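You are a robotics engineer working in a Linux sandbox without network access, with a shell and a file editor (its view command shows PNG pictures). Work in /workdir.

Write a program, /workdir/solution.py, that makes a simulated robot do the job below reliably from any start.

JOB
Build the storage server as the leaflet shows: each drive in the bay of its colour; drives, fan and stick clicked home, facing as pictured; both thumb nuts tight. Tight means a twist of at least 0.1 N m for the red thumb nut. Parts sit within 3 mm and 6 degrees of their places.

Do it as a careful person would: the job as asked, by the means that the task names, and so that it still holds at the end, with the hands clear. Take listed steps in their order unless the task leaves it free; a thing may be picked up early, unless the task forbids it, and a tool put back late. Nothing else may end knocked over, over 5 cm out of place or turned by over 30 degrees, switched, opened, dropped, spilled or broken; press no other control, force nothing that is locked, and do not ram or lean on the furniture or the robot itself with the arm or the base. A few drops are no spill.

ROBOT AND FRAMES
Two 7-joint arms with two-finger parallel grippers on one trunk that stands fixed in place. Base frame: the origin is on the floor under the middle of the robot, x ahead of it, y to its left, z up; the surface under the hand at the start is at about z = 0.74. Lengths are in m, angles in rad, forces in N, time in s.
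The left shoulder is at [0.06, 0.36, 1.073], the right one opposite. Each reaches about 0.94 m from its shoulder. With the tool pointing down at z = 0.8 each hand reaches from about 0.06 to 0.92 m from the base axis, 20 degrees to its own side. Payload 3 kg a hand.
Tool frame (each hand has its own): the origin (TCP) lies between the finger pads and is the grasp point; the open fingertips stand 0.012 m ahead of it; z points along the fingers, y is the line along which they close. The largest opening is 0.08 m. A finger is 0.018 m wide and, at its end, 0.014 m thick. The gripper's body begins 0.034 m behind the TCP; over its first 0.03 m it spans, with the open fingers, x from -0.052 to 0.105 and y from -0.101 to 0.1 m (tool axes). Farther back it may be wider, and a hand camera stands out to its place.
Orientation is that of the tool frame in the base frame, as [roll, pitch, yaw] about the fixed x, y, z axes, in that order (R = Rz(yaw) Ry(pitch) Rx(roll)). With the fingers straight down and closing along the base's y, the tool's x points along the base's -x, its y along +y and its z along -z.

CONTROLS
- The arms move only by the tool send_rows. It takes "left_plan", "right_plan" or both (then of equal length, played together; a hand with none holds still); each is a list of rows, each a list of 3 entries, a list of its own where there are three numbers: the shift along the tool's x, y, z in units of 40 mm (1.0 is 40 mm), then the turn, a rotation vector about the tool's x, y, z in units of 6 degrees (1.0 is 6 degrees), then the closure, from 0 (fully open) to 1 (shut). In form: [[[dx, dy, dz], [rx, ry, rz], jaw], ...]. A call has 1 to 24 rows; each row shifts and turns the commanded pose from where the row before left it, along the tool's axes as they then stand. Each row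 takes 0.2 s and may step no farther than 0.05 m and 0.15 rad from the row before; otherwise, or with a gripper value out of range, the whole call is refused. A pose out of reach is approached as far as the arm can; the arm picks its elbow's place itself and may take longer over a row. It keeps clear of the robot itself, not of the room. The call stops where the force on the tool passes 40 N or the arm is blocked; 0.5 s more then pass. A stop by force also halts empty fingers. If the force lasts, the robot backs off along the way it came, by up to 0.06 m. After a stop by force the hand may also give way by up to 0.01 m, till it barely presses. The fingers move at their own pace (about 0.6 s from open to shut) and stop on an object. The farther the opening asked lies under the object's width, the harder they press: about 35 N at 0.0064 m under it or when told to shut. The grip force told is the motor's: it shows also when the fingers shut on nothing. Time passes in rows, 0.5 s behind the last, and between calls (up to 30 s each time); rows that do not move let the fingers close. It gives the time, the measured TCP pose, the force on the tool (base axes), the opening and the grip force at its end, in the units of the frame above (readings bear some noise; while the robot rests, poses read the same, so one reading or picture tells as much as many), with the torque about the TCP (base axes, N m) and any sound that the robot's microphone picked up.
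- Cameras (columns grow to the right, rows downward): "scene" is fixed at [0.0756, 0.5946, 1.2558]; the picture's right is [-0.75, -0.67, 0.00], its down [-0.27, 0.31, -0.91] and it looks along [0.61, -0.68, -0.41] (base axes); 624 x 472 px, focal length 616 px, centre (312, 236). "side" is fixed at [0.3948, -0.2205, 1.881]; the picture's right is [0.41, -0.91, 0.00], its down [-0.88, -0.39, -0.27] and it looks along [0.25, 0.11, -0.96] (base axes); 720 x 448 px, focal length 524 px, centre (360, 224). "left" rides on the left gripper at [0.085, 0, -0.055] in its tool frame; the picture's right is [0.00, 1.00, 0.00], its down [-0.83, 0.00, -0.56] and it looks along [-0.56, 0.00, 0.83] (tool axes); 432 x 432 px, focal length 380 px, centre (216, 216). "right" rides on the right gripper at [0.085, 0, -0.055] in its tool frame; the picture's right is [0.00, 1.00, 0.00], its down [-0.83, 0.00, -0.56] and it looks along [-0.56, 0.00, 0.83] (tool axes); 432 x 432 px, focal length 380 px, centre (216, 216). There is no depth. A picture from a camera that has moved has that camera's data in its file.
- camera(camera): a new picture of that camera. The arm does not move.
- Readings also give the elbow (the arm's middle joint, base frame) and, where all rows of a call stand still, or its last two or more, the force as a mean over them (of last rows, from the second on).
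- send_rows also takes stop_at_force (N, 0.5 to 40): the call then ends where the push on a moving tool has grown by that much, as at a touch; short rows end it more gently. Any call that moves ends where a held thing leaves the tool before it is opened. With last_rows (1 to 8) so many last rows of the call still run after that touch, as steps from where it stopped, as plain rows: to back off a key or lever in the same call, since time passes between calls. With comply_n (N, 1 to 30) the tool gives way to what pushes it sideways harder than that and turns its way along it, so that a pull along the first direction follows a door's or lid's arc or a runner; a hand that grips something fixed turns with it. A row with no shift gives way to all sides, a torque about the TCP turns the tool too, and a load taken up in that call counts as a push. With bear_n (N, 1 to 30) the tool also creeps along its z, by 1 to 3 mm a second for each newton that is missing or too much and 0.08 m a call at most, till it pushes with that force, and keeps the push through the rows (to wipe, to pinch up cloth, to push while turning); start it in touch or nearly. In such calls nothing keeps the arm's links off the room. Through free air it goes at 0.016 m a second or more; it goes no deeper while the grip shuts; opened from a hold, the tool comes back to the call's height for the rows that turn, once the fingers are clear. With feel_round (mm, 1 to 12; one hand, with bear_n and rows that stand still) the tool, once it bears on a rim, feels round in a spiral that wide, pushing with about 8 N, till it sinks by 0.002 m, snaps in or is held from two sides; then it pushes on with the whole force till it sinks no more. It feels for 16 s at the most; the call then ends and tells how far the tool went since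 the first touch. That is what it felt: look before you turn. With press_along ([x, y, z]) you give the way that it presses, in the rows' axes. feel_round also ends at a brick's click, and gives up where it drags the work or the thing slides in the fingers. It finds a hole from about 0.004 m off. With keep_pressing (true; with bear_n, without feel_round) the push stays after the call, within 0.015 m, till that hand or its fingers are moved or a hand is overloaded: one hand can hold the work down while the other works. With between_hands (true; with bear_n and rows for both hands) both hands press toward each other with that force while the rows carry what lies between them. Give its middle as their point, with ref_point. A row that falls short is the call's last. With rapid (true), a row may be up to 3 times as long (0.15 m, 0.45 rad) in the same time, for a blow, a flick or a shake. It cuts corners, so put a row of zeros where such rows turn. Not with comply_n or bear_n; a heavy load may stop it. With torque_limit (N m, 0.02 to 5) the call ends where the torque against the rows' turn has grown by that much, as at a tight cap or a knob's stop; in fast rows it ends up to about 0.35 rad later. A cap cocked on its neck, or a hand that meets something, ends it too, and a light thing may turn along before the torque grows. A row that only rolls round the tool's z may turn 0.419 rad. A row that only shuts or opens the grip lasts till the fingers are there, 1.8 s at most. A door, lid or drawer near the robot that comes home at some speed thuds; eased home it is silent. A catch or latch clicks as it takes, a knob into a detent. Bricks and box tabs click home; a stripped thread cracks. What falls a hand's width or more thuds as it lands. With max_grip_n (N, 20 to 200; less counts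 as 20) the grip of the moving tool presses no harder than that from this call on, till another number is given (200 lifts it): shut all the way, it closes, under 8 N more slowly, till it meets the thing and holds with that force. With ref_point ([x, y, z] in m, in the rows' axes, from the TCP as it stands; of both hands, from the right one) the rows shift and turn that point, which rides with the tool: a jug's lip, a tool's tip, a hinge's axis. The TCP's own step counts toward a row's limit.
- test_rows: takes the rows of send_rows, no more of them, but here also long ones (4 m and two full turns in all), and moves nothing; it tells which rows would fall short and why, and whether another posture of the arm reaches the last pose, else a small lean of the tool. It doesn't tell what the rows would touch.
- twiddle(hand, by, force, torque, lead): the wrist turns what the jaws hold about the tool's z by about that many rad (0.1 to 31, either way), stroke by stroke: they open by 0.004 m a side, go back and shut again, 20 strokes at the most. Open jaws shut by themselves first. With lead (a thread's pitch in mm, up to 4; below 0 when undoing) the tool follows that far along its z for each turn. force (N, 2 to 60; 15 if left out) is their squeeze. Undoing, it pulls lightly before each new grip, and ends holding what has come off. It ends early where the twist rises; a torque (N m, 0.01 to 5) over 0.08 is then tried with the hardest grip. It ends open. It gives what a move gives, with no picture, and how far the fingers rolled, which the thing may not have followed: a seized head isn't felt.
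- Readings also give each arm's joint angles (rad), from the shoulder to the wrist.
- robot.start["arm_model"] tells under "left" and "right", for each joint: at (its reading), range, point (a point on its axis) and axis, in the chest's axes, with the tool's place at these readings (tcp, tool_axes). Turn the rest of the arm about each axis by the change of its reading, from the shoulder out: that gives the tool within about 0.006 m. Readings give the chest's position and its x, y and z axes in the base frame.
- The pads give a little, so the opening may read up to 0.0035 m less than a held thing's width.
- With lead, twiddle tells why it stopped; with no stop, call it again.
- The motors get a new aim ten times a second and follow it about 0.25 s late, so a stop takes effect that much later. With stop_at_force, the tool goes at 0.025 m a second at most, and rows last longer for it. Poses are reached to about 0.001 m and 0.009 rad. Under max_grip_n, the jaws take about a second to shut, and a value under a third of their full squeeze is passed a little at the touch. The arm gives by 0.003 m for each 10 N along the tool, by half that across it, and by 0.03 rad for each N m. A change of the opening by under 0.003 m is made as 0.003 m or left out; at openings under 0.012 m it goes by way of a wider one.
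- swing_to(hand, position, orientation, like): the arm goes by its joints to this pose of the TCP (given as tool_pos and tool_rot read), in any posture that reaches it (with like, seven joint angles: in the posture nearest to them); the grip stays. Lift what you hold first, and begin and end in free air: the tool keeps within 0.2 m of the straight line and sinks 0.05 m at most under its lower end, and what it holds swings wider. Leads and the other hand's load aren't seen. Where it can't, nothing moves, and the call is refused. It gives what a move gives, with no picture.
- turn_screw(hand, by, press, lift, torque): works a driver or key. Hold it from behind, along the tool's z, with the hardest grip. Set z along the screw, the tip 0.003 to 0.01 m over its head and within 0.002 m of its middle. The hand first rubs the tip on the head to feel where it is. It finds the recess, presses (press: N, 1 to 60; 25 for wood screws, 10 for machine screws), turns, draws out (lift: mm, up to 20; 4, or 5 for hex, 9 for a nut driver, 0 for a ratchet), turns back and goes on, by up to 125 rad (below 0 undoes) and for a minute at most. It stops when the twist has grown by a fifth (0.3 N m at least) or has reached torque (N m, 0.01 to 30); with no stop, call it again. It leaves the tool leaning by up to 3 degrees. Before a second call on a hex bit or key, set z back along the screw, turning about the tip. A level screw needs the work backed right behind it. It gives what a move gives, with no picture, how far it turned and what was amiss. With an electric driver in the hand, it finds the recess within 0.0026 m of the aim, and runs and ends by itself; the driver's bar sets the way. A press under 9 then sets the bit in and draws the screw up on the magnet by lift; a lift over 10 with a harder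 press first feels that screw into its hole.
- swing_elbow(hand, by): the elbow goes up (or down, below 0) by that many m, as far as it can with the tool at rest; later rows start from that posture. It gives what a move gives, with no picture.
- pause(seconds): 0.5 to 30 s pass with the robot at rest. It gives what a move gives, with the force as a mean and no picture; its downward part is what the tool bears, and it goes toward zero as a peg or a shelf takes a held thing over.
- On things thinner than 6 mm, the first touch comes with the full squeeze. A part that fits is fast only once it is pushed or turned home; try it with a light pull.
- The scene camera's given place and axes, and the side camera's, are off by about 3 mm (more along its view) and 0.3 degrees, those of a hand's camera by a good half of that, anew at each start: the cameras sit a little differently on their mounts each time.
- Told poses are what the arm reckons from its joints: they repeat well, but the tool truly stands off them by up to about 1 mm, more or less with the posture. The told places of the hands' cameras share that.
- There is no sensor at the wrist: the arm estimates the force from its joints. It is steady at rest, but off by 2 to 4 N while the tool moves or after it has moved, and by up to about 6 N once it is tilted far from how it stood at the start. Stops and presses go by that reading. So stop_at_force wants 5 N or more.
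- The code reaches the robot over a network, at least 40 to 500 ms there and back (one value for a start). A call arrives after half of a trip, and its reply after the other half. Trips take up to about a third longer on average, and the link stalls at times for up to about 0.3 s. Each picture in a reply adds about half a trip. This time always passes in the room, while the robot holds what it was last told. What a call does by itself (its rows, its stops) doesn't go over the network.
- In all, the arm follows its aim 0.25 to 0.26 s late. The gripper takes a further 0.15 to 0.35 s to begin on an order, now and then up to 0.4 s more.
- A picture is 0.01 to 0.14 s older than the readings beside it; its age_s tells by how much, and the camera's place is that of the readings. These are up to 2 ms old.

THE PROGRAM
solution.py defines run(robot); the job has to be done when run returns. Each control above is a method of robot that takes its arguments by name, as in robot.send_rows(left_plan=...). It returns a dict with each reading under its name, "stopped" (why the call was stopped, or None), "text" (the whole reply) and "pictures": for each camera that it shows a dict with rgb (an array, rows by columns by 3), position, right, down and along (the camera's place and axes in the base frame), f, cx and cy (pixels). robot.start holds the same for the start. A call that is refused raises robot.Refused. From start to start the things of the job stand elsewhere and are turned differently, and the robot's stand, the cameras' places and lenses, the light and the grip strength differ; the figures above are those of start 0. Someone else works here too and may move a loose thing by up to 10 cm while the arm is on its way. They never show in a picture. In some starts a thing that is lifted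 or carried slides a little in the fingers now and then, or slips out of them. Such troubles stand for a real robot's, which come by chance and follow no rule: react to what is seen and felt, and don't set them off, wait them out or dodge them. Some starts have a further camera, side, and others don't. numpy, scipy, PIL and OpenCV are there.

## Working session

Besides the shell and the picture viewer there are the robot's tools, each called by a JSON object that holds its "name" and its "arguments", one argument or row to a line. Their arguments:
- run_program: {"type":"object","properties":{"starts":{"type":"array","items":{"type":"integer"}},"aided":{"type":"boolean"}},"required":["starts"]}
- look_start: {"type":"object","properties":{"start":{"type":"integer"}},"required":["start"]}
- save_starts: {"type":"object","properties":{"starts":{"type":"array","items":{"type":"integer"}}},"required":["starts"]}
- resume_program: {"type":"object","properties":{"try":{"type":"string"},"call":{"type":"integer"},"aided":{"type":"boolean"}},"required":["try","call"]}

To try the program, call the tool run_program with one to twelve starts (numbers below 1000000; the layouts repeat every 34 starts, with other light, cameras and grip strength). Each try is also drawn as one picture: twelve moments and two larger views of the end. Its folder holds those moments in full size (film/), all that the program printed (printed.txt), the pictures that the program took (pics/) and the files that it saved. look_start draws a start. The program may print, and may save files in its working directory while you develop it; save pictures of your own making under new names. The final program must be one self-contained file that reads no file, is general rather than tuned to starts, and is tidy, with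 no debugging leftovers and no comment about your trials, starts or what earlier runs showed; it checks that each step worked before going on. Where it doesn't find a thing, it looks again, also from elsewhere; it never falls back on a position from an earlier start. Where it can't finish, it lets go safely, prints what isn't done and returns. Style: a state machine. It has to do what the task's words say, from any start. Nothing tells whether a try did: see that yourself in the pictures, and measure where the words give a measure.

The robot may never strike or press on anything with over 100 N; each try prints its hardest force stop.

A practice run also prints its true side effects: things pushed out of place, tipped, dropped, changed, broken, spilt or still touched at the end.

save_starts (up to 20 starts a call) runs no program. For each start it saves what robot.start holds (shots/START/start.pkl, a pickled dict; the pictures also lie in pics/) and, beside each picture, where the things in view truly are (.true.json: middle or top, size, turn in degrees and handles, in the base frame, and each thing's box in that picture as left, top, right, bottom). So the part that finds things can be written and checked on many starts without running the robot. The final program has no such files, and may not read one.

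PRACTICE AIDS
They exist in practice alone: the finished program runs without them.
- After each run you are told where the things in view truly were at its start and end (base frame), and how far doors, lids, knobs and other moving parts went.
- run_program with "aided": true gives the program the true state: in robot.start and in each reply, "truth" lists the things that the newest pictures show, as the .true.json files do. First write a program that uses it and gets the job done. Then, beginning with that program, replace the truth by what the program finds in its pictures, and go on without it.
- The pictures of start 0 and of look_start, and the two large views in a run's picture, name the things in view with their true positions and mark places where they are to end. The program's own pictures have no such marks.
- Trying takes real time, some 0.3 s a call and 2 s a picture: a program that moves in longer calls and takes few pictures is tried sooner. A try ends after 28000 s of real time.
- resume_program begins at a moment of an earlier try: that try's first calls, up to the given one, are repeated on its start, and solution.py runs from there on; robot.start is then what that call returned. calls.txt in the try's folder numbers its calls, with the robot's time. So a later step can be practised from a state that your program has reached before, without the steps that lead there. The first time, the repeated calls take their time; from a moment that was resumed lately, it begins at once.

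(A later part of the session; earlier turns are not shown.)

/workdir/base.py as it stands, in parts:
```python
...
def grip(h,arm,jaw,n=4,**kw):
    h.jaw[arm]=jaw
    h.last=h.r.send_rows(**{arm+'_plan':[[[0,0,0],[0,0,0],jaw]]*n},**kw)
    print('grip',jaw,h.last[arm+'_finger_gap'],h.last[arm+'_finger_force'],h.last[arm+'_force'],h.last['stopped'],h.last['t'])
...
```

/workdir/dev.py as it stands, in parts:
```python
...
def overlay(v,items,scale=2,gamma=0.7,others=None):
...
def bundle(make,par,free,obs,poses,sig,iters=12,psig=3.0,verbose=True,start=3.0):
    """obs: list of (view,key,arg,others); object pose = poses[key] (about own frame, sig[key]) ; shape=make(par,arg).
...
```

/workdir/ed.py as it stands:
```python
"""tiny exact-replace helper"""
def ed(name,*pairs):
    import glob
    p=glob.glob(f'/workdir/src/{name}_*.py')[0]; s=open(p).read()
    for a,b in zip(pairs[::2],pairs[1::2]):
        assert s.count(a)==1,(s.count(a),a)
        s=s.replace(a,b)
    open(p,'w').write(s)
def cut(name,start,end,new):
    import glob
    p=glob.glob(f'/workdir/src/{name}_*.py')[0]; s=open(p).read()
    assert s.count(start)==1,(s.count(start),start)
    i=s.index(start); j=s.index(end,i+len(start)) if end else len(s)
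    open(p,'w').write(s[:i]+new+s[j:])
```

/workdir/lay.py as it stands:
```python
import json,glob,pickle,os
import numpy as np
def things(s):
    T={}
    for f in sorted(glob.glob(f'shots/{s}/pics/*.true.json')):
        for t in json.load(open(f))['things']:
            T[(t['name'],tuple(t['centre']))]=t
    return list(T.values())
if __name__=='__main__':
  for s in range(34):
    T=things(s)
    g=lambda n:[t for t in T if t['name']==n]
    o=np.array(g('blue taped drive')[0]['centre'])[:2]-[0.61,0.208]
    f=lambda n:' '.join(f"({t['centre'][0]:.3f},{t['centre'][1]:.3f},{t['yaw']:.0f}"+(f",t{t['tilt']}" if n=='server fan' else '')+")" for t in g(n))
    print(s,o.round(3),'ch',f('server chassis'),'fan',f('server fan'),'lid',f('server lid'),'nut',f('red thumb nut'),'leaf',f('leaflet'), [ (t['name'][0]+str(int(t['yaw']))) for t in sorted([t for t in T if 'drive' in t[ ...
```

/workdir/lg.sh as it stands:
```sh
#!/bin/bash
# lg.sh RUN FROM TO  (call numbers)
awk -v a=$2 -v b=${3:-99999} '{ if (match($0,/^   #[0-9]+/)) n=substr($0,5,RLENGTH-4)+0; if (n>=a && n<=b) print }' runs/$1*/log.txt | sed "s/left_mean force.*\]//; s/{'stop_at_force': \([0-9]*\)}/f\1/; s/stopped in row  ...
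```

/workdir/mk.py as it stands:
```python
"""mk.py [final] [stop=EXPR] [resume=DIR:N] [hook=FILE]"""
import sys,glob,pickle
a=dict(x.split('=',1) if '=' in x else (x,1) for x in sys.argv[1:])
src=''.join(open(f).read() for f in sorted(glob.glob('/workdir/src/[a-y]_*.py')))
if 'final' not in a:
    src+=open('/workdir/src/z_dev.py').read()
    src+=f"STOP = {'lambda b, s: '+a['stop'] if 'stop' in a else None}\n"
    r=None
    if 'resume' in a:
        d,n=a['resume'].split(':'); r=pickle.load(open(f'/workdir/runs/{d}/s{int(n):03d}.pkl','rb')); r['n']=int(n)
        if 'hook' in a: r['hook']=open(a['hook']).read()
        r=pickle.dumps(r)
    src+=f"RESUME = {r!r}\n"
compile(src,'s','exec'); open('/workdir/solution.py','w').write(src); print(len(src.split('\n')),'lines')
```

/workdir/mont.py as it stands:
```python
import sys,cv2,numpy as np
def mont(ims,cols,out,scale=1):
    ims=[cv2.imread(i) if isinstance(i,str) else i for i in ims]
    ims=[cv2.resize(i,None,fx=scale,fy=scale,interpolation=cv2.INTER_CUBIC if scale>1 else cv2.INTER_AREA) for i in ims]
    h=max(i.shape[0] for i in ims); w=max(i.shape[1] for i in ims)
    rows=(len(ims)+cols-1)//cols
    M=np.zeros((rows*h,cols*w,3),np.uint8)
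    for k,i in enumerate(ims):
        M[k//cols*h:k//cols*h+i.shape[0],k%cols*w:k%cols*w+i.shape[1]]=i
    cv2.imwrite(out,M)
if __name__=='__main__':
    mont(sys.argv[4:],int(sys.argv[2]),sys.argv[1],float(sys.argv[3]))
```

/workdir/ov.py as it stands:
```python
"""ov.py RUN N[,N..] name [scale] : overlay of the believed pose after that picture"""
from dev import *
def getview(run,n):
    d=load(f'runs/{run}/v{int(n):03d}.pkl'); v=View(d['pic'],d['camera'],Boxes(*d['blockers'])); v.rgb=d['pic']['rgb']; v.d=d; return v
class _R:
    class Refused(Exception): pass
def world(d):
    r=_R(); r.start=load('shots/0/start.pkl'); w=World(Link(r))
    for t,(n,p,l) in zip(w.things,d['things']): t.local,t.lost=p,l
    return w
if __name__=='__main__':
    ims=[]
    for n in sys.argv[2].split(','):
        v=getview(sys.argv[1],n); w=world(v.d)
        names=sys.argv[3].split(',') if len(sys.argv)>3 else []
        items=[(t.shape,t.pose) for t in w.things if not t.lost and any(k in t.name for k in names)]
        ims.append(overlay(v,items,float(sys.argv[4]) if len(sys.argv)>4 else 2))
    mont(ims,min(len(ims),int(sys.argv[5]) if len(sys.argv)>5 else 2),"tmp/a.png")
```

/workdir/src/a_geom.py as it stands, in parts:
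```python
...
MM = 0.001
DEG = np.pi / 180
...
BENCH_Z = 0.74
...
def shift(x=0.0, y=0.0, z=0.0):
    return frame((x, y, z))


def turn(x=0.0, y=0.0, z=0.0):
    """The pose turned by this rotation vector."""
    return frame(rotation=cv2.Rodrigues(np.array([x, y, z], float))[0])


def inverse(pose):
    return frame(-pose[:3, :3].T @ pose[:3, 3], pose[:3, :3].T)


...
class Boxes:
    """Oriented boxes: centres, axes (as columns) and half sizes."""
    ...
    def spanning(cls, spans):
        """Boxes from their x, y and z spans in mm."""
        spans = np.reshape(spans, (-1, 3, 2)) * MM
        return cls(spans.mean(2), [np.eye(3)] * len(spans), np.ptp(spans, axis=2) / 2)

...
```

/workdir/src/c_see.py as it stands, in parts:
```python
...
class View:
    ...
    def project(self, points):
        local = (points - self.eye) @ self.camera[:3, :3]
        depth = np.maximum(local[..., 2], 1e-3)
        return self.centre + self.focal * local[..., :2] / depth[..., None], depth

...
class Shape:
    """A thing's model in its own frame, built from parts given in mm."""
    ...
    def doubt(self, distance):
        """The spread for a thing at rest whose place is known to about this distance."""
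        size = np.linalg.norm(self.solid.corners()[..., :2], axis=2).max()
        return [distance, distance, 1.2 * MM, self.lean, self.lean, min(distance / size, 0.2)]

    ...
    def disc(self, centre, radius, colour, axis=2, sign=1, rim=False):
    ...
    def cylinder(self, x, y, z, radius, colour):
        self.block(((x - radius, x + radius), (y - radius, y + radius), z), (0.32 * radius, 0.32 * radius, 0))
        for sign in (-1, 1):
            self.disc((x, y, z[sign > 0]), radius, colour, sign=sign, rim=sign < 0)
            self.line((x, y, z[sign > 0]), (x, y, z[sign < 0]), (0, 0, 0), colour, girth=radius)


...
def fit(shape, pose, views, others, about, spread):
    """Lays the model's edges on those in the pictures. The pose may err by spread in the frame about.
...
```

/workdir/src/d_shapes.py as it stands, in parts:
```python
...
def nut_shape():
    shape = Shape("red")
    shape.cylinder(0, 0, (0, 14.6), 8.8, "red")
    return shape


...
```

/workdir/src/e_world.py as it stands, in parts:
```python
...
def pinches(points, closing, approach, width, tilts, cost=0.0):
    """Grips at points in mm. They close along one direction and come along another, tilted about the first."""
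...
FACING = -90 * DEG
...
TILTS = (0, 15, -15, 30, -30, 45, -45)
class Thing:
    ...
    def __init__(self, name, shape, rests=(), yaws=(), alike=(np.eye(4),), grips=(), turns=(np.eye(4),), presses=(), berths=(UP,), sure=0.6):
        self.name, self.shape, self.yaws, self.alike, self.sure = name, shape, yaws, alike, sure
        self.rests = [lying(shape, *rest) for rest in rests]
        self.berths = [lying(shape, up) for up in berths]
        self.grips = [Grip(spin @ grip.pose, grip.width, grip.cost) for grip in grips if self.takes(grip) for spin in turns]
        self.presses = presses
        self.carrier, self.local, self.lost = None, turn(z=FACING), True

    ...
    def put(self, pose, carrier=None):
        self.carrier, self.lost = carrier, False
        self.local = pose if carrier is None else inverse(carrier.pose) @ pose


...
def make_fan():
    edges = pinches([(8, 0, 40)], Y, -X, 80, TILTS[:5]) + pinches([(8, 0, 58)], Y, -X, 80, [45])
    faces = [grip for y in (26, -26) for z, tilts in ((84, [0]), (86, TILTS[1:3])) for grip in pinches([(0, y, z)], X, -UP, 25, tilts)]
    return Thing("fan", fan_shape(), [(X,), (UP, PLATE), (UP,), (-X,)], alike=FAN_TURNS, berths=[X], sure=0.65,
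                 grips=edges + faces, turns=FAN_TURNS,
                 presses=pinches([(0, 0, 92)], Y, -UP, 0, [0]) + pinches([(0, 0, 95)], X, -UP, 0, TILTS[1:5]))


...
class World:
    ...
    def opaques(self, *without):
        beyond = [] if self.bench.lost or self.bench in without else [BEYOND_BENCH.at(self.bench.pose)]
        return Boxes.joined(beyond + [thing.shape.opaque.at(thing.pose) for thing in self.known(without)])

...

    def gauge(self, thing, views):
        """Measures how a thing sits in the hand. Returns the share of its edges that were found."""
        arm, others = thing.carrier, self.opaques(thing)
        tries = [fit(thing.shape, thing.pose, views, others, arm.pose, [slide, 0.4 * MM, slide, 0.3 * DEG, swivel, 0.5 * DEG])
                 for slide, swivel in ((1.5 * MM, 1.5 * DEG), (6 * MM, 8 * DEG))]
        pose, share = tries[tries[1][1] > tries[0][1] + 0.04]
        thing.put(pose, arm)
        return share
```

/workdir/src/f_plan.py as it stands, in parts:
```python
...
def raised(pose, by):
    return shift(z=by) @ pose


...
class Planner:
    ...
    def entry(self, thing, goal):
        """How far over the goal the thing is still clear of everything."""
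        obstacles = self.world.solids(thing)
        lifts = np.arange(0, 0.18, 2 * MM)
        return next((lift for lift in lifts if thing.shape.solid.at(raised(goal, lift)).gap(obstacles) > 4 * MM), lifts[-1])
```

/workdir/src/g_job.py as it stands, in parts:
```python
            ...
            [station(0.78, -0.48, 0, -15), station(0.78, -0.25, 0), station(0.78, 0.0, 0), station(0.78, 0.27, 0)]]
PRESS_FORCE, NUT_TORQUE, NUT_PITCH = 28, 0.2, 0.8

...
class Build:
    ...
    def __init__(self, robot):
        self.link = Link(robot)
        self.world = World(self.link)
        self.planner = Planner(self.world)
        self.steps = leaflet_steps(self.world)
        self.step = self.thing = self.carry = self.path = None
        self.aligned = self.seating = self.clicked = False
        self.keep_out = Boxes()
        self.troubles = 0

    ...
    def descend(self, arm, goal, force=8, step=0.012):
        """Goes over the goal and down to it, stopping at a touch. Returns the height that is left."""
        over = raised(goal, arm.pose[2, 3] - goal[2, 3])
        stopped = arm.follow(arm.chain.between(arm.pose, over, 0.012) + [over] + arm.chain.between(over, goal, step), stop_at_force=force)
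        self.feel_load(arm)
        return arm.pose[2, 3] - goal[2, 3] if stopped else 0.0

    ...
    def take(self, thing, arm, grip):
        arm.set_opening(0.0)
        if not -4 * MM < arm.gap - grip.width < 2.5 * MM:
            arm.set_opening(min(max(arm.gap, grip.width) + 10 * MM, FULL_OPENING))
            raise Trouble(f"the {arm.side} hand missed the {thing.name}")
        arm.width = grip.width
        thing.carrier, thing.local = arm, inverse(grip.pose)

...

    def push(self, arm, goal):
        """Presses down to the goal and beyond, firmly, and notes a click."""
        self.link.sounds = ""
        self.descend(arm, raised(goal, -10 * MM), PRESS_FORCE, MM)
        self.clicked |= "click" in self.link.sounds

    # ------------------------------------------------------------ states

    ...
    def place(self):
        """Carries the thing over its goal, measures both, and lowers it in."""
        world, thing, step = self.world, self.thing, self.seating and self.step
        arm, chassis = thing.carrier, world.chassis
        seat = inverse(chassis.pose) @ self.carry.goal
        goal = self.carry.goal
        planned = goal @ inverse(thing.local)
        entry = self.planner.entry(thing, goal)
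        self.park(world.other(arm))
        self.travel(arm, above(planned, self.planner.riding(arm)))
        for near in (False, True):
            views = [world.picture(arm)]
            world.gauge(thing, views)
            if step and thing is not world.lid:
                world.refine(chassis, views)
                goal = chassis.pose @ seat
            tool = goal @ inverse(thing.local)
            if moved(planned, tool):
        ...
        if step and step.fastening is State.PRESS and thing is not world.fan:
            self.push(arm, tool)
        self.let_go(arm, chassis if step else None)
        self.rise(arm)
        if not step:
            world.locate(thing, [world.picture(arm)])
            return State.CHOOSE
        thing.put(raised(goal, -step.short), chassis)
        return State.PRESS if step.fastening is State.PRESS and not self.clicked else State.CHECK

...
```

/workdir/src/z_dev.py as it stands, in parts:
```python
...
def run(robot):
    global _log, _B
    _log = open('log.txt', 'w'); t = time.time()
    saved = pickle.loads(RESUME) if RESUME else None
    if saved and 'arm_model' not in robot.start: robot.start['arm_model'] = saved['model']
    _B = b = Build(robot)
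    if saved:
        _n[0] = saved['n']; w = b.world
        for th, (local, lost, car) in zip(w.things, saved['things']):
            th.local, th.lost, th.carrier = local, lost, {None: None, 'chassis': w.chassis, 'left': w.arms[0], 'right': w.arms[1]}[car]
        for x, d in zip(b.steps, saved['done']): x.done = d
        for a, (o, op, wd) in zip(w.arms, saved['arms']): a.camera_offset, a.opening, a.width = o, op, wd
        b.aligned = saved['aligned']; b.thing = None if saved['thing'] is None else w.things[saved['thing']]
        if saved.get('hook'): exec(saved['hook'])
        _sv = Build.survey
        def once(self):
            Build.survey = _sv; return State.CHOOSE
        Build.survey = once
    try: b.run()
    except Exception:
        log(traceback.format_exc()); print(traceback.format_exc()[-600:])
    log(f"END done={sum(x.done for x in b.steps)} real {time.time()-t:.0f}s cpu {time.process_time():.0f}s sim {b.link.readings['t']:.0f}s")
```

```bash
cd /workdir && ./lg.sh 018 13 31 330 | grep -v "locate [bcdfglprsy]"; grep -n "40 N" runs/018_start9/log.txt | head -1
```

```text
 locate thumb nut True [0.87] (572.7,-396.3,-0.3 h-83.1 l0.0) d 0.4s
 locate thumb nut True [0.85] (592.5,5.0,2.4 h-92.6 l0.0) d 0.3s
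CHOOSE 
 plan thumb nut relay left cost0.60 tool(592.5,5.0,15.9 h27.4 l0.0) goal(667.5,357.4,0.0 h0.0 l0.0) 2.9s
PICK thumb nut
 #14 t69 r 24 p[490.6 -473.2 405.2] F[1.2 0.5 0.7] gap80.0 
 #15 t73 r 11 p[449.8 -500.7 379.8] F[0.1 1.2 0. ] gap80.0 
 #16 t78 l 24 p[580.3 42.3 202.4] F[-1.5 1.9 -0.6] gap37.6 
 #17 t80 l 2 p[590.8 5. 187.5] F[-1. 2.6 -0.3] gap37.6 
 locate thumb nut True [0.9] (592.9,3.1,-0.8 h-99.7 l0.1) d[1.8 0.5 -3.2][-0.1 -0. -7.1] 0.1s
 #19 t88 l 17 f10 p[593.1 4.6 53.1] F[-1.8 2.3 -1.2] gap37.6 
 locate thumb nut True [0.82] (588.0,2.6,-3.7 h-94.6 l0.1) d[1.3 -4.7 -2.9][-0. -0. 5.1] 0.0s
 #21 t93 l 8 f10 p[587.6 2.5 12.4] F[-2.9 1.5 6.3] gap37.6 
 #22 t94 l 2 p[587.1 3.2 12.7] F[-0.5 1.5 0.9] gap16.9 | stopped in row 1 (left hand): the force on the tool passed its limit at 40 N (the readings are from after the stop); the commanded pose is now the measured one
 #23 t98 l 14 p[587.6 3.2 187.8] F[-0.2 1.6 -1.3] gap16.9
PLACE thumb nut
 #24 t103 l 17 p[667.3 357.2 188.3] F[-0.5 3. 0.5] gap16.9
 gauge thumb nut 0.74 (666.1,358.0,174.7 h-0.1 l0.0) d[-1. 1.9 -0.6][-0.4 -0.4 0. ] 0.0s
 #26 t112 l 17 f8 p[667.2 356.1 16.5] F[-0.8 2.2 0.4] gap16.9
 gauge thumb nut 0.75 (666.3,356.9,1.9 h-0.1 l0.0) d[0.1 -0.2 -0.3][-0.2 0.1 -0. ] 0.0s
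 #28 t116 l 5 f9 p[669.1 356.3 12.4] F[0.5 0.9 4.1] gap16.9
 #29 t118 l 2 p[668.9 355.9 13.5] F[-0.3 1.6 -0.3] gap21.8 
 #30 t122 l 14 p[668.4 357.1 184.7] F[-0.2 0.8 -1.1] gap21.8
 locate thumb nut True [0.83] (666.7,359.6,-2.7 h5.0 l0.0) d[-1.5 1.6 -0.7][-0.1 -0. 4.6] 0.1s
CHOOSE 
SLIDE 
45:   #22 t94 l 2  p[587.1   3.2  12.7] F[-0.5  1.5  0.9] gap16.9 left_mean force: [-1.76, 1.89, 6.2] | right_mean force: [0.76, -0.76, -0.41] | stops so far: 1, the hardest at 40 N | stopped in row 1 (left hand): the force on the tool passed its limit at 40 N (the readings are from after the stop); the commanded pose is now the measured one
```

View /workdir/runs/018_start9/film.png

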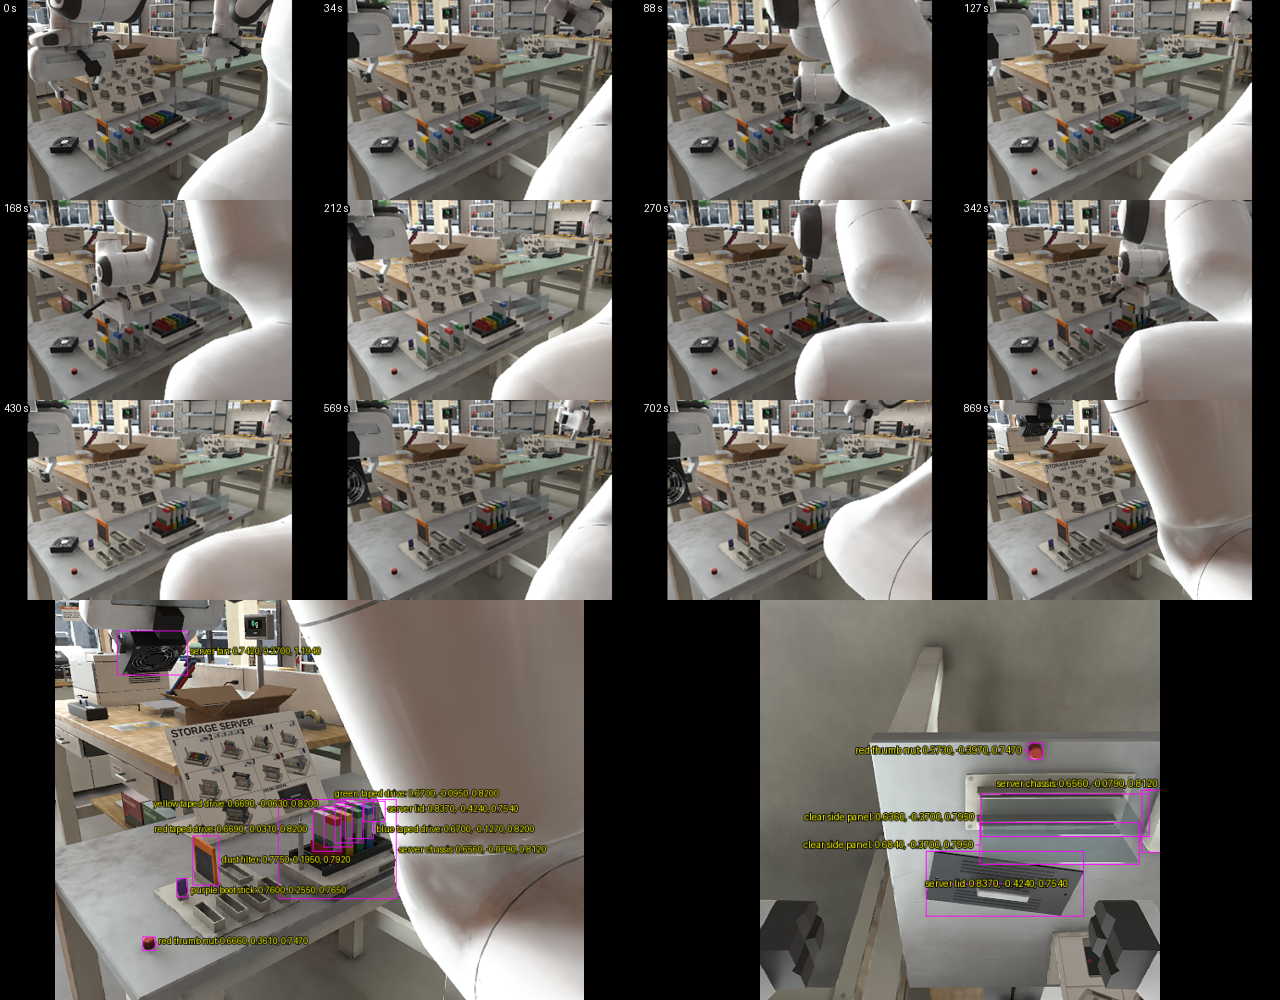

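```bash
cd /workdir && export OMP_NUM_THREADS=1 && python - <<'E'
from ov import *
import lay
print([t for t in lay.things(9) if 'nut' in t['name']][0])
ims=[]
for run,n,c in (('018_start9',20,(593,5)),('018_start9',25,None),('014_start7',19,(582,-15)),('014_start7',24,None)):
    v=getview(run,n); T=shift(c[0]*MM,c[1]*MM,BENCH_Z) if c else v.d['tool']@turn(y=np.pi)@shift(z=-0.0135)
    im=overlay(v,[(nut_shape(),T)],5); p=(v.project(place(T,[0,0,0.007]))[0]*5).astype(int)
    ims.append(im[max(p[1]-280,0):p[1]+280,p[0]-220:p[0]+220])
mont(ims,4,'tmp/a.png',0.8)
E
```

```text
{'name': 'red thumb nut', 'centre': [0.593, 0.005, 0.747], 'size': [0.018, 0.018, 0.015], 'yaw': -170.0, 'tilt': 0, 'foot_top_z': [0.74, 0.755], 'box': [302, 276, 312, 287]}
```

View /workdir/tmp/a.png

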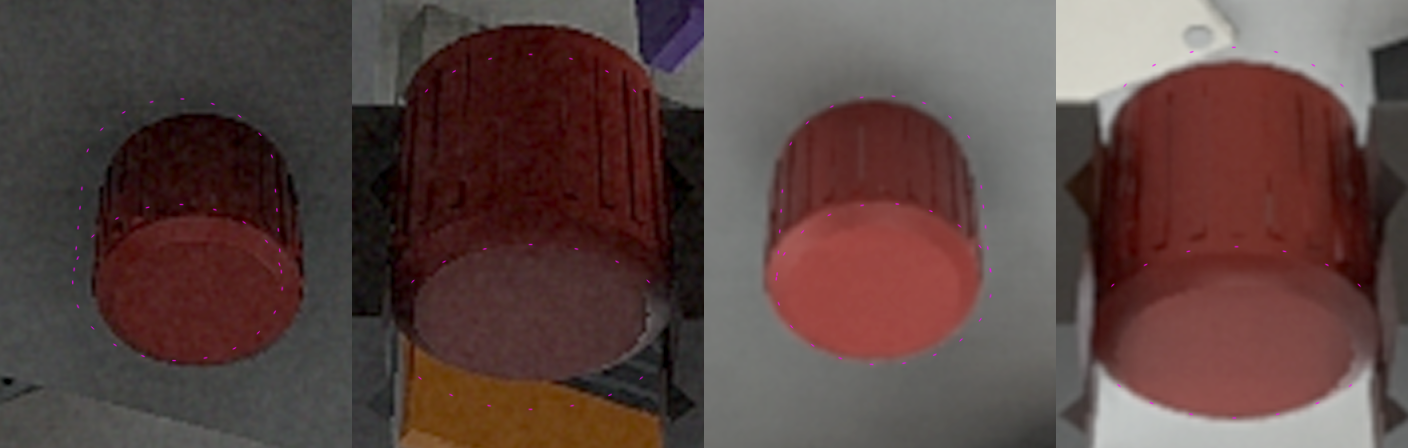

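```bash
cd /workdir && export OMP_NUM_THREADS=1 && cat > t24.py <<'E'
from ov import *
def make(p,arg):
    s=Shape('red')
    s.cylinder(0,0,(0,p['zs']),p['r'],'red')
    s.opaque=Boxes.spanning([(-5,5),(-5,5),(1,12)])
    s.disc((0,0,p['zt']),p['rt'],'red')
    return s
obs=[];poses={};sig={}
for run,ns,c in (('018_start9',(18,20),(593,5)),('014_start7',(17,19),(582,-15)),('014_start7',(30,),(622,373)),('018_start9',(31,),(666,361))):
    for n in ns:
        v=getview(run,n); k=(run,n); T=shift(c[0]*MM,c[1]*MM,BENCH_Z)
        T,_=fit(nut_shape(),T,[v],Boxes(),T,[2*MM,2*MM,1e-5,1e-5,1e-5,1e-5])
        poses[k]=T; sig[k]=np.array([1*MM,1*MM,0.3*MM,1e-5,1e-5,1e-5]); obs.append((v,[k],0,Boxes()))
for run,n in (('018_start9',25),('014_start7',24)):
    v=getview(run,n); k=(run,n); T=v.d['tool']@turn(y=np.pi)@shift(z=-0.0135)
    T,_=fit(nut_shape(),T,[v],Boxes(),T,[2*MM,.5*MM,0.5*MM,1e-5,1e-5,1e-5])
    poses[k]=T; sig[k]=np.array([1*MM,.5*MM,0.7*MM,1e-5,1e-5,1e-5]); obs.append((v,[k],0,Boxes()))
par,P,d=bundle(make,dict(r=8.6,zs=13.5,rt=7.3,zt=15),['r','zs','rt','zt'],obs,poses,sig,iters=15,psig=1.0)
for (v,k,_,_) in obs: print(k,P[k[0]][:3,3]*1000,(inverse(v.d['tool'])@P[k[0]])[:3,3]*1000)
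ims=[]
for (v,k,_,_) in [obs[i] for i in (1,6,3,7)]:
    T=P[k[0]]; im=overlay(v,[(make(par,0),T)],5); p=(v.project(place(T,[0,0,0.007]))[0]*5).astype(int)
    ims.append(im[max(p[1]-280,0):p[1]+280,p[0]-220:p[0]+220])
mont(ims,4,'tmp/a.png',0.8)
E
python t24.py
```

```text
share 0.639 rms 0.45
r=8.77±0.05  zs=13.62±0.15  rt=7.28±0.05  zt=15.50±0.13
[('018_start9', 18)] [592.79   3.03 740.01] [  1.7    1.11 187.34]
[('018_start9', 20)] [592.05   2.78 740.07] [-1.34  0.61 53.24]
[('014_start7', 17)] [581.34 -15.8  740.01] [  0.07  -0.24 184.7 ]
[('014_start7', 19)] [582.17 -15.89 740.01] [-1.17 -0.4  53.22]
[('014_start7', 30)] [622.49 372.21 740.01] [ -3.7    1.   186.46]
[('018_start9', 31)] [666.21 360.08 740.01] [  1.53   0.75 185.02]
[('018_start9', 25)] [666.01 358.03 914.75] [ 2.19  0.02 14.08]
[('014_start7', 24)] [626.64 368.06 911.26] [-3.46  0.   15.35]
```

View /workdir/tmp/a.png

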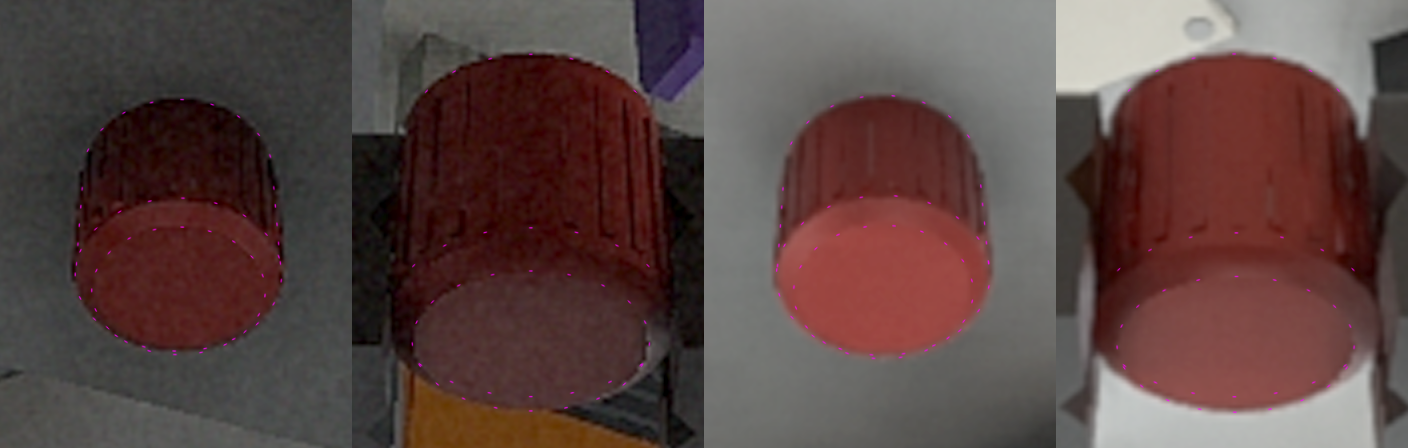

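```bash
cd /workdir && export OMP_NUM_THREADS=1 && python - <<'E'
from ed import *
ed('d','''    shape.cylinder(0, 0, (0, 14.6), 8.8, "red")
''','''    shape.cylinder(0, 0, (0, 13.5), 8.75, "red")
    shape.disc((0, 0, 15.3), 7.3, "red")
''')
ed('c','''        return [distance, distance, 1.2 * MM, self.lean, self.lean, min(distance / size, 0.2)]''','''        return [distance, distance, min(0.02 * size, 1.2 * MM) + self.lean * size, self.lean, self.lean, min(distance / size, 0.2)]''')
cut('e','    edges = pinches([(8, 0, 40)]','    faces =','''    edges = [grip for x, tilts in ((9.5, [0]), (11.5, TILTS[1:3]), (14, TILTS[3:5])) for grip in pinches([(x, 0, 40)], Y, -X, 80, tilts)]
    edges += pinches([(16.5, 0, 58)], Y, -X, 80, [-45])
''')
cut('e','    def gauge(','\x00' and None,'''    def gauge(self, thing, views):
        """Measures how a thing sits in the hand, as it was gripped or slid. Returns the share of its edges that were found."""
        arm, others, gripped = thing.carrier, self.opaques(thing), thing.carrier.pose @ thing.gripped
        firm, slid = (fit(thing.shape, gripped, views, others, arm.pose, [x, 0.3 * MM, z, 0.3 * DEG, swivel, 0.4 * DEG])
                      for x, z, swivel in ((1.2 * MM, 0.4 * MM, 0.4 * DEG + min(thing.shape.lean, DEG)), (6 * MM, 6 * MM, 8 * DEG)))
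        pose, share = slid if slid[1] > firm[1] + 0.08 else firm
        thing.put(pose, arm)
        if share > firm[1]:
            thing.gripped = thing.local
        return share
''')
ed('e','self.carrier, self.local, self.lost = None, turn(z=FACING), True','self.carrier, self.local, self.gripped, self.lost = None, turn(z=FACING), None, True')
ed('g','thing.carrier, thing.local = arm, inverse(grip.pose)','thing.carrier = arm\n        thing.local = thing.gripped = inverse(grip.pose)')
cut('g','    def push(','    # ---','''    def push(self, arm, goal):
        """Presses down to the goal and beyond, ever more firmly, until it snaps home."""
        for force, step in ((34, 1 * MM), (40, 2 * MM)):
            if "snap" not in self.link.sounds:
                self.descend(arm, raised(goal, -16 * MM), force, step)

''')
ed('g','''        self.clicked = False
        if step''','''        if step''','and not self.clicked else','and "snap" not in self.link.sounds else','self.aligned = self.seating = self.clicked = False','self.aligned = self.seating = False',
'''        entry = self.planner.entry(thing, goal)
''','''        entry = self.planner.entry(thing, goal)
        self.link.sounds = ""
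''','PRESS_FORCE, NUT_TORQUE, NUT_PITCH = 28, 0.2, 0.8','NUT_TORQUE, NUT_PITCH = 0.2, 0.8')
ed('z','th.local, th.lost, th.carrier = local, lost,','th.gripped, th.local, th.lost, th.carrier = local, local, lost,')
E
python - <<'E'
from dev import *
f=make_fan(); print(len(f.grips))
for g in f.grips[::4]:
    if g.snug: print((g.pose[:3,3]*1000),g.pose[:3,2],g.pose[:3,0])
E
python mk.py resume=018_start9:127
```

```text
96
[ 9.5  0.  40. ] [-1.  0.  0.] [0. 0. 1.]
[ 9.5  0.  40. ] [-1.  0.  0.] [ 0.  0. -1.]
[11.5  0.  40. ] [-0.97  0.    0.26] [0.26 0.   0.97]
[11.5  0.  40. ] [-0.97  0.    0.26] [-0.26  0.   -0.97]
[11.5  0.  40. ] [-0.97  0.   -0.26] [-0.26  0.    0.97]
[11.5  0.  40. ] [-0.97  0.   -0.26] [ 0.26  0.   -0.97]
[14.  0. 40.] [-0.87  0.    0.5 ] [0.5  0.   0.87]
[14.  0. 40.] [-0.87  0.    0.5 ] [-0.5   0.   -0.87]
[14.  0. 40.] [-0.87  0.   -0.5 ] [-0.5   0.    0.87]
[14.  0. 40.] [-0.87  0.   -0.5 ] [ 0.5   0.   -0.87]
[16.5  0.  58. ] [-0.71  0.   -0.71] [-0.71  0.    0.71]
[16.5  0.  58. ] [-0.71  0.   -0.71] [ 0.71  0.   -0.71]
1684 lines
```

{"name": "resume_program", "arguments": {
  "try": "018_start9",
  "call": 127,
  "aided": true
}}

```text
start 9: the program ran to its end; ended at 525 s after 29 calls; force stops 3, the hardest at 41 N; side effects: wnas fan is still touched; picture: runs/019_start9/film.png
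truly, at the start (base frame, m): server chassis middle [0.723, -0.067, 0.812], turned -85.0 degrees; dust filter middle [0.775, 0.195, 0.792], turned -90.0 degrees; clear side panel middle [0.636, -0.37, 0.795], turned -90.0 degrees; clear side panel middle [0.684, -0.37, 0.795], turned -90.0 degrees; server lid middle [0.837, -0.424, 0.754], turned -101.0 degrees; red taped drive middle [0.66, 0.161, 0.794], turned -90.0 degrees; yellow taped drive middle [0.66, 0.255, 0.794], turned -90.0 degrees; green taped drive middle [0.66, 0.114, 0.794], turned -90.0 degrees; blue taped drive middle [0.66, 0.208, 0.794], turned -90.0 degrees; server fan middle [0.844, 0.324, 0.755], turned 48.0 degrees; red thumb nut middle [0.593, 0.005, 0.747], turned -170.0 degrees; red thumb nut middle [0.573, -0.397, 0.747], turned 11.0 degrees; purple boot stick middle [0.76, 0.255, 0.765], turned -90.0 degrees
truly, at the end (base frame, m): server chassis middle [0.656, -0.079, 0.812], turned -90.0 degrees; dust filter middle [0.775, 0.195, 0.792], turned -90.0 degrees; clear side panel middle [0.636, -0.37, 0.795], turned -90.0 degrees; clear side panel middle [0.684, -0.37, 0.795], turned -90.0 degrees; server lid middle [0.837, -0.424, 0.754], turned -101.0 degrees; red taped drive middle [0.669, -0.031, 0.82], turned -89.0 degrees; yellow taped drive middle [0.669, -0.063, 0.82], turned -90.0 degrees; green taped drive middle [0.67, -0.095, 0.82], turned -89.0 degrees; blue taped drive middle [0.67, -0.127, 0.82], turned -90.0 degrees; server fan middle [0.903, 0.281, 0.922], turned 7.0 degrees; red thumb nut middle [0.666, 0.361, 0.747], turned -75.0 degrees; red thumb nut middle [0.573, -0.397, 0.747], turned 11.0 degrees; purple boot stick middle [0.76, 0.255, 0.765], turned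 -90.0 degrees; leaflet middle [1.053, -0.099, 0.873], turned -86.0 degrees
PICK: the left hand missed the fan
PICK: the left hand missed the fan
HAND_OVER: the left hand has no free way
HAND_OVER: the left hand has no free way
HAND_OVER: the left hand has no free way
HAND_OVER: the left hand has no free way
```

```bash
cd /workdir && ls && wc -l src/*.py && cat mk.py && cat lg.sh && ./lg.sh 019 127 400 220 | head -120
```

```text
base.py
dev.py
dev_shape.py
ed.py
ex1.py
ex2.py
ex3.py
ex4.py
ex5.py
ex6.py
ex7.py
h1.py
lay.py
lg.sh
meas.py
mk.py
mont.py
ov.py
pics
pk.py
runs
shots
solution.py
src
start0
t1.py
t10.py
t11.py
t12.py
t13.py
t14.py
t15.py
t16.py
t17.py
t18.py
t19.py
t2.py
t20.py
t21.py
t22.py
t23.py
t24.py
t3.py
t4.py
t5.py
t6.py
t7.py
t8.py
t9.py
tmp
tp.sh
tplan.py
  129 src/a_geom.py
  192 src/b_arm.py
  355 src/c_see.py
  157 src/d_shapes.py
  208 src/e_world.py
  229 src/f_plan.py
  321 src/g_job.py
   90 src/z_dev.py
 1681 total
"""mk.py [final] [stop=EXPR] [resume=DIR:N] [hook=FILE]"""
import sys,glob,pickle
a=dict(x.split('=',1) if '=' in x else (x,1) for x in sys.argv[1:])
src=''.join(open(f).read() for f in sorted(glob.glob('/workdir/src/[a-y]_*.py')))
if 'final' not in a:
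    src+=open('/workdir/src/z_dev.py').read()
    src+=f"STOP = {'lambda b, s: '+a['stop'] if 'stop' in a else None}\n"
    r=None
    if 'resume' in a:
        d,n=a['resume'].split(':'); r=pickle.load(open(f'/workdir/runs/{d}/s{int(n):03d}.pkl','rb')); r['n']=int(n)
        if 'hook' in a: r['hook']=open(a['hook']).read()
        r=pickle.dumps(r)
    src+=f"RESUME = {r!r}\n"
compile(src,'s','exec'); open('/workdir/solution.py','w').write(src); print(len(src.split('\n')),'lines')
#!/bin/bash
# lg.sh RUN FROM TO  (call numbers)
awk -v a=$2 -v b=${3:-99999} '{ if (match($0,/^   #[0-9]+/)) n=substr($0,5,RLENGTH-4)+0; if (n>=a && n<=b) print }' runs/$1*/log.txt | sed "s/left_mean force.*\]//; s/{'stop_at_force': \([0-9]*\)}/f\1/; s/stopped in row \([0-9]*\) ([a-z]* hand): the force on the tool ch[a-z]* by/STOP\1/; s/|\? \?stops so far: [0-9]*, the hardest at [0-9]* N//; s/ as much as was asked.*got//; s/  */ /g; s/\[ /[/g" | grep -v "picture [lr]" | cut -c1-${4:-170}
 #128 t451 r 20 p[450.4 -499.1 381.9] F[-0.5 0.5 -2.1] gap0.0 
 #129 t457 l 24 p[803. 341.3 210.4] F[-2.8 -1.1 -0.9] gap80.0 
 #130 t458 l 3 p[846.9 321.3 190. ] F[-0.6 -1.1 -2.2] gap80.0 
 locate fan True [0.86] (817.3,292.3,16.0 h32.4 l88.0) d[-1.6 -1.9 -1.8][0.1 1.4 1. ] 0.1s
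 #132 t466 l 13 f10 p[844.6 322.4 68. ] F[-1.8 0. -0.8] gap80.0 
 locate fan True [0.82] (816.9,291.8,16.4 h48.1 l87.5) d[0.4 0. -0.7][0.1 -0.5 -0.6] 0.1s
 #134 t470 l 6 f32 p[846. 321.6 39.1] F[-4.7 0.7 14.4] gap80.0 
 #135 t471 l 2 p[847.1 321.8 39.6] F[-2.2 -0.4 -2.7] gap57.6 stopped in row 1 (left hand): the force on the tool passed its limit at 41 N (the readings are from after the stop); the commanded pose is now the measured one
 #136 t473 l 2 p[847.5 322.1 41. ] F[-1.6 -0.1 -2.5] gap79.6 
TROUBLE the left hand missed the fan
RECOVER fan
 #137 t477 l 13 p[847.8 322.8 190.9] F[-0.4 -0.9 -0.5] gap79.6 
CHOOSE 
 plan fan seat left cost1.00 tool(844.3,321.7,28.7 h47.5 l27.5) goal(669.3,-167.2,41.0 h-90.0 l0.1) via (663.0,50.2,217.9 h90.0 l60.0) tool(637.0,-22.6,259.9 h-180.0 l60.0) 0.2s
PICK fan
 #138 t478 l 1 p[844.5 321.9 189.8] F[1.8 -0.4 -0.5] gap79.6 
 locate fan True [0.29, 0.83] (843.4,273.9,11.8 h-127.3 l89.0) d[-4.4 31.7 5. ][0.6 3.5 0.1] 0.6s
CHOOSE 
 plan fan seat left cost1.20 tool(870.0,303.5,26.5 h48.0 l31.0) goal(669.3,-167.2,41.0 h-90.0 l0.1) via (663.0,50.2,217.9 h90.0 l60.0) tool(637.0,-22.6,259.9 h180.0 l60.0) 0.2s
PICK fan
 #140 t482 l 3 p[869.5 304.1 191.3] F[-1.3 -1.6 -1.2] gap79.6 
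 locate fan True [0.85] (843.2,274.2,11.8 h-112.2 l89.0) d[0.1 -0.4 0.1][-0.1 0. 0.3] 0.1s
 #142 t489 l 13 f10 p[870.1 305.3 65.8] F[-2.9 -2.6 -3. ] gap79.6 
 locate fan True [0.82] (842.9,273.6,12.3 h-119.1 l89.6) d[0.5 0.2 -0.7][0. -0.6 -0.3] 0.1s
 #144 t493 l 6 f32 p[871.8 302.9 38.6] F[-7.5 0.5 19.4] gap79.4 
 #145 t494 l 2 p[872.2 302.2 39.1] F[-1.1 -1. 0.4] gap54.0 stopped in row 1 (left hand): the force on the tool passed its limit at 40 N (the readings are from after the stop); the commanded pose is now the measured one
 #146 t496 l 2 p[872.8 303. 38.7] F[-1.7 -1.6 -1.4] gap80.0 
TROUBLE the left hand missed the fan
RECOVER fan
 #147 t500 l 13 p[873.3 302.3 192.1] F[-1. -1. -1.7] gap80.0 
CHOOSE 
 plan fan seat left cost1.20 tool(869.6,303.2,26.6 h48.0 l30.4) goal(669.3,-167.2,41.0 h-90.0 l0.1) via (663.0,50.2,217.9 h90.0 l60.0) tool(637.0,-22.6,259.9 h180.0 l60.0) 0.2s
PICK fan
 #148 t502 l 1 p[869.3 303.3 190. ] F[-1. -1.6 -2.3] gap80.0 
 locate fan True [0.2, 0.85] (875.8,248.4,12.0 h-139.7 l88.8) d[-0.4 41.3 3.3][1.5 0.8 -0.3] 0.4s
CHOOSE 
 plan fan seat left cost3.00 tool(901.6,278.6,26.8 h138.8 l30.2) goal(669.3,-167.2,41.0 h-90.0 l0.1) via (650.4,47.7,211.3 h166.3 l40.6) tool(655.0,-25.7,262.9 h51.8 l53.3) 0.2s
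PICK fan
 #150 t509 l 23 p[901.7 278.9 191.3] F[-1. -1.5 -1. ] gap80.0 
 #152 t516 l 13 f10 p[901.7 280.5 66.3] F[-0.9 0.3 -0.2] gap80.0 
 locate fan True [0.72] (875.7,248.3,12.5 h-115.0 l89.8) d[0.6 -0.1 -0.1][-0.1 -1. 0.2] 0.1s
 #154 t520 l 6 f32 p[902.8 278.8 31.8] F[-1.4 -2. 9.1] gap80.0 
 #155 t521 l 2 p[902.8 279. 30. ] F[-1.5 -2.9 6.4] gap79.3 
 #156 t525 l 14 p[903.5 279.5 198.7] F[1. -0.8 -2.4] gap79.3 
HAND_OVER fan
TROUBLE the left hand has no free way
RECOVER fan
CHOOSE 
 plan fan seat left cost0.00 tool(903.5,279.5,198.7 h139.0 l30.1) goal(669.3,-167.2,41.0 h-90.0 l0.1) via (650.4,47.7,211.3 h166.3 l40.6) tool(655.0,-25.7,262.9 h51.8 l53.3) 0.2s
HAND_OVER fan
TROUBLE the left hand has no free way
RECOVER fan
CHOOSE 
 plan fan seat left cost0.00 tool(903.5,279.5,198.7 h139.0 l30.1) goal(669.3,-167.2,41.0 h-90.0 l0.1) via (650.4,47.7,211.3 h166.3 l40.6) tool(655.0,-25.7,262.9 h51.8 l53.3) 0.1s
HAND_OVER fan
TROUBLE the left hand has no free way
RECOVER fan
CHOOSE 
 plan fan seat left cost0.00 tool(903.5,279.5,198.7 h139.0 l30.1) goal(669.3,-167.2,41.0 h-90.0 l0.1) via (650.4,47.7,211.3 h166.3 l40.6) tool(655.0,-25.7,262.9 h51.8 l53.3) 0.1s
HAND_OVER fan
TROUBLE the left hand has no free way
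END done=4 real 51s cpu 5s sim 525s
```

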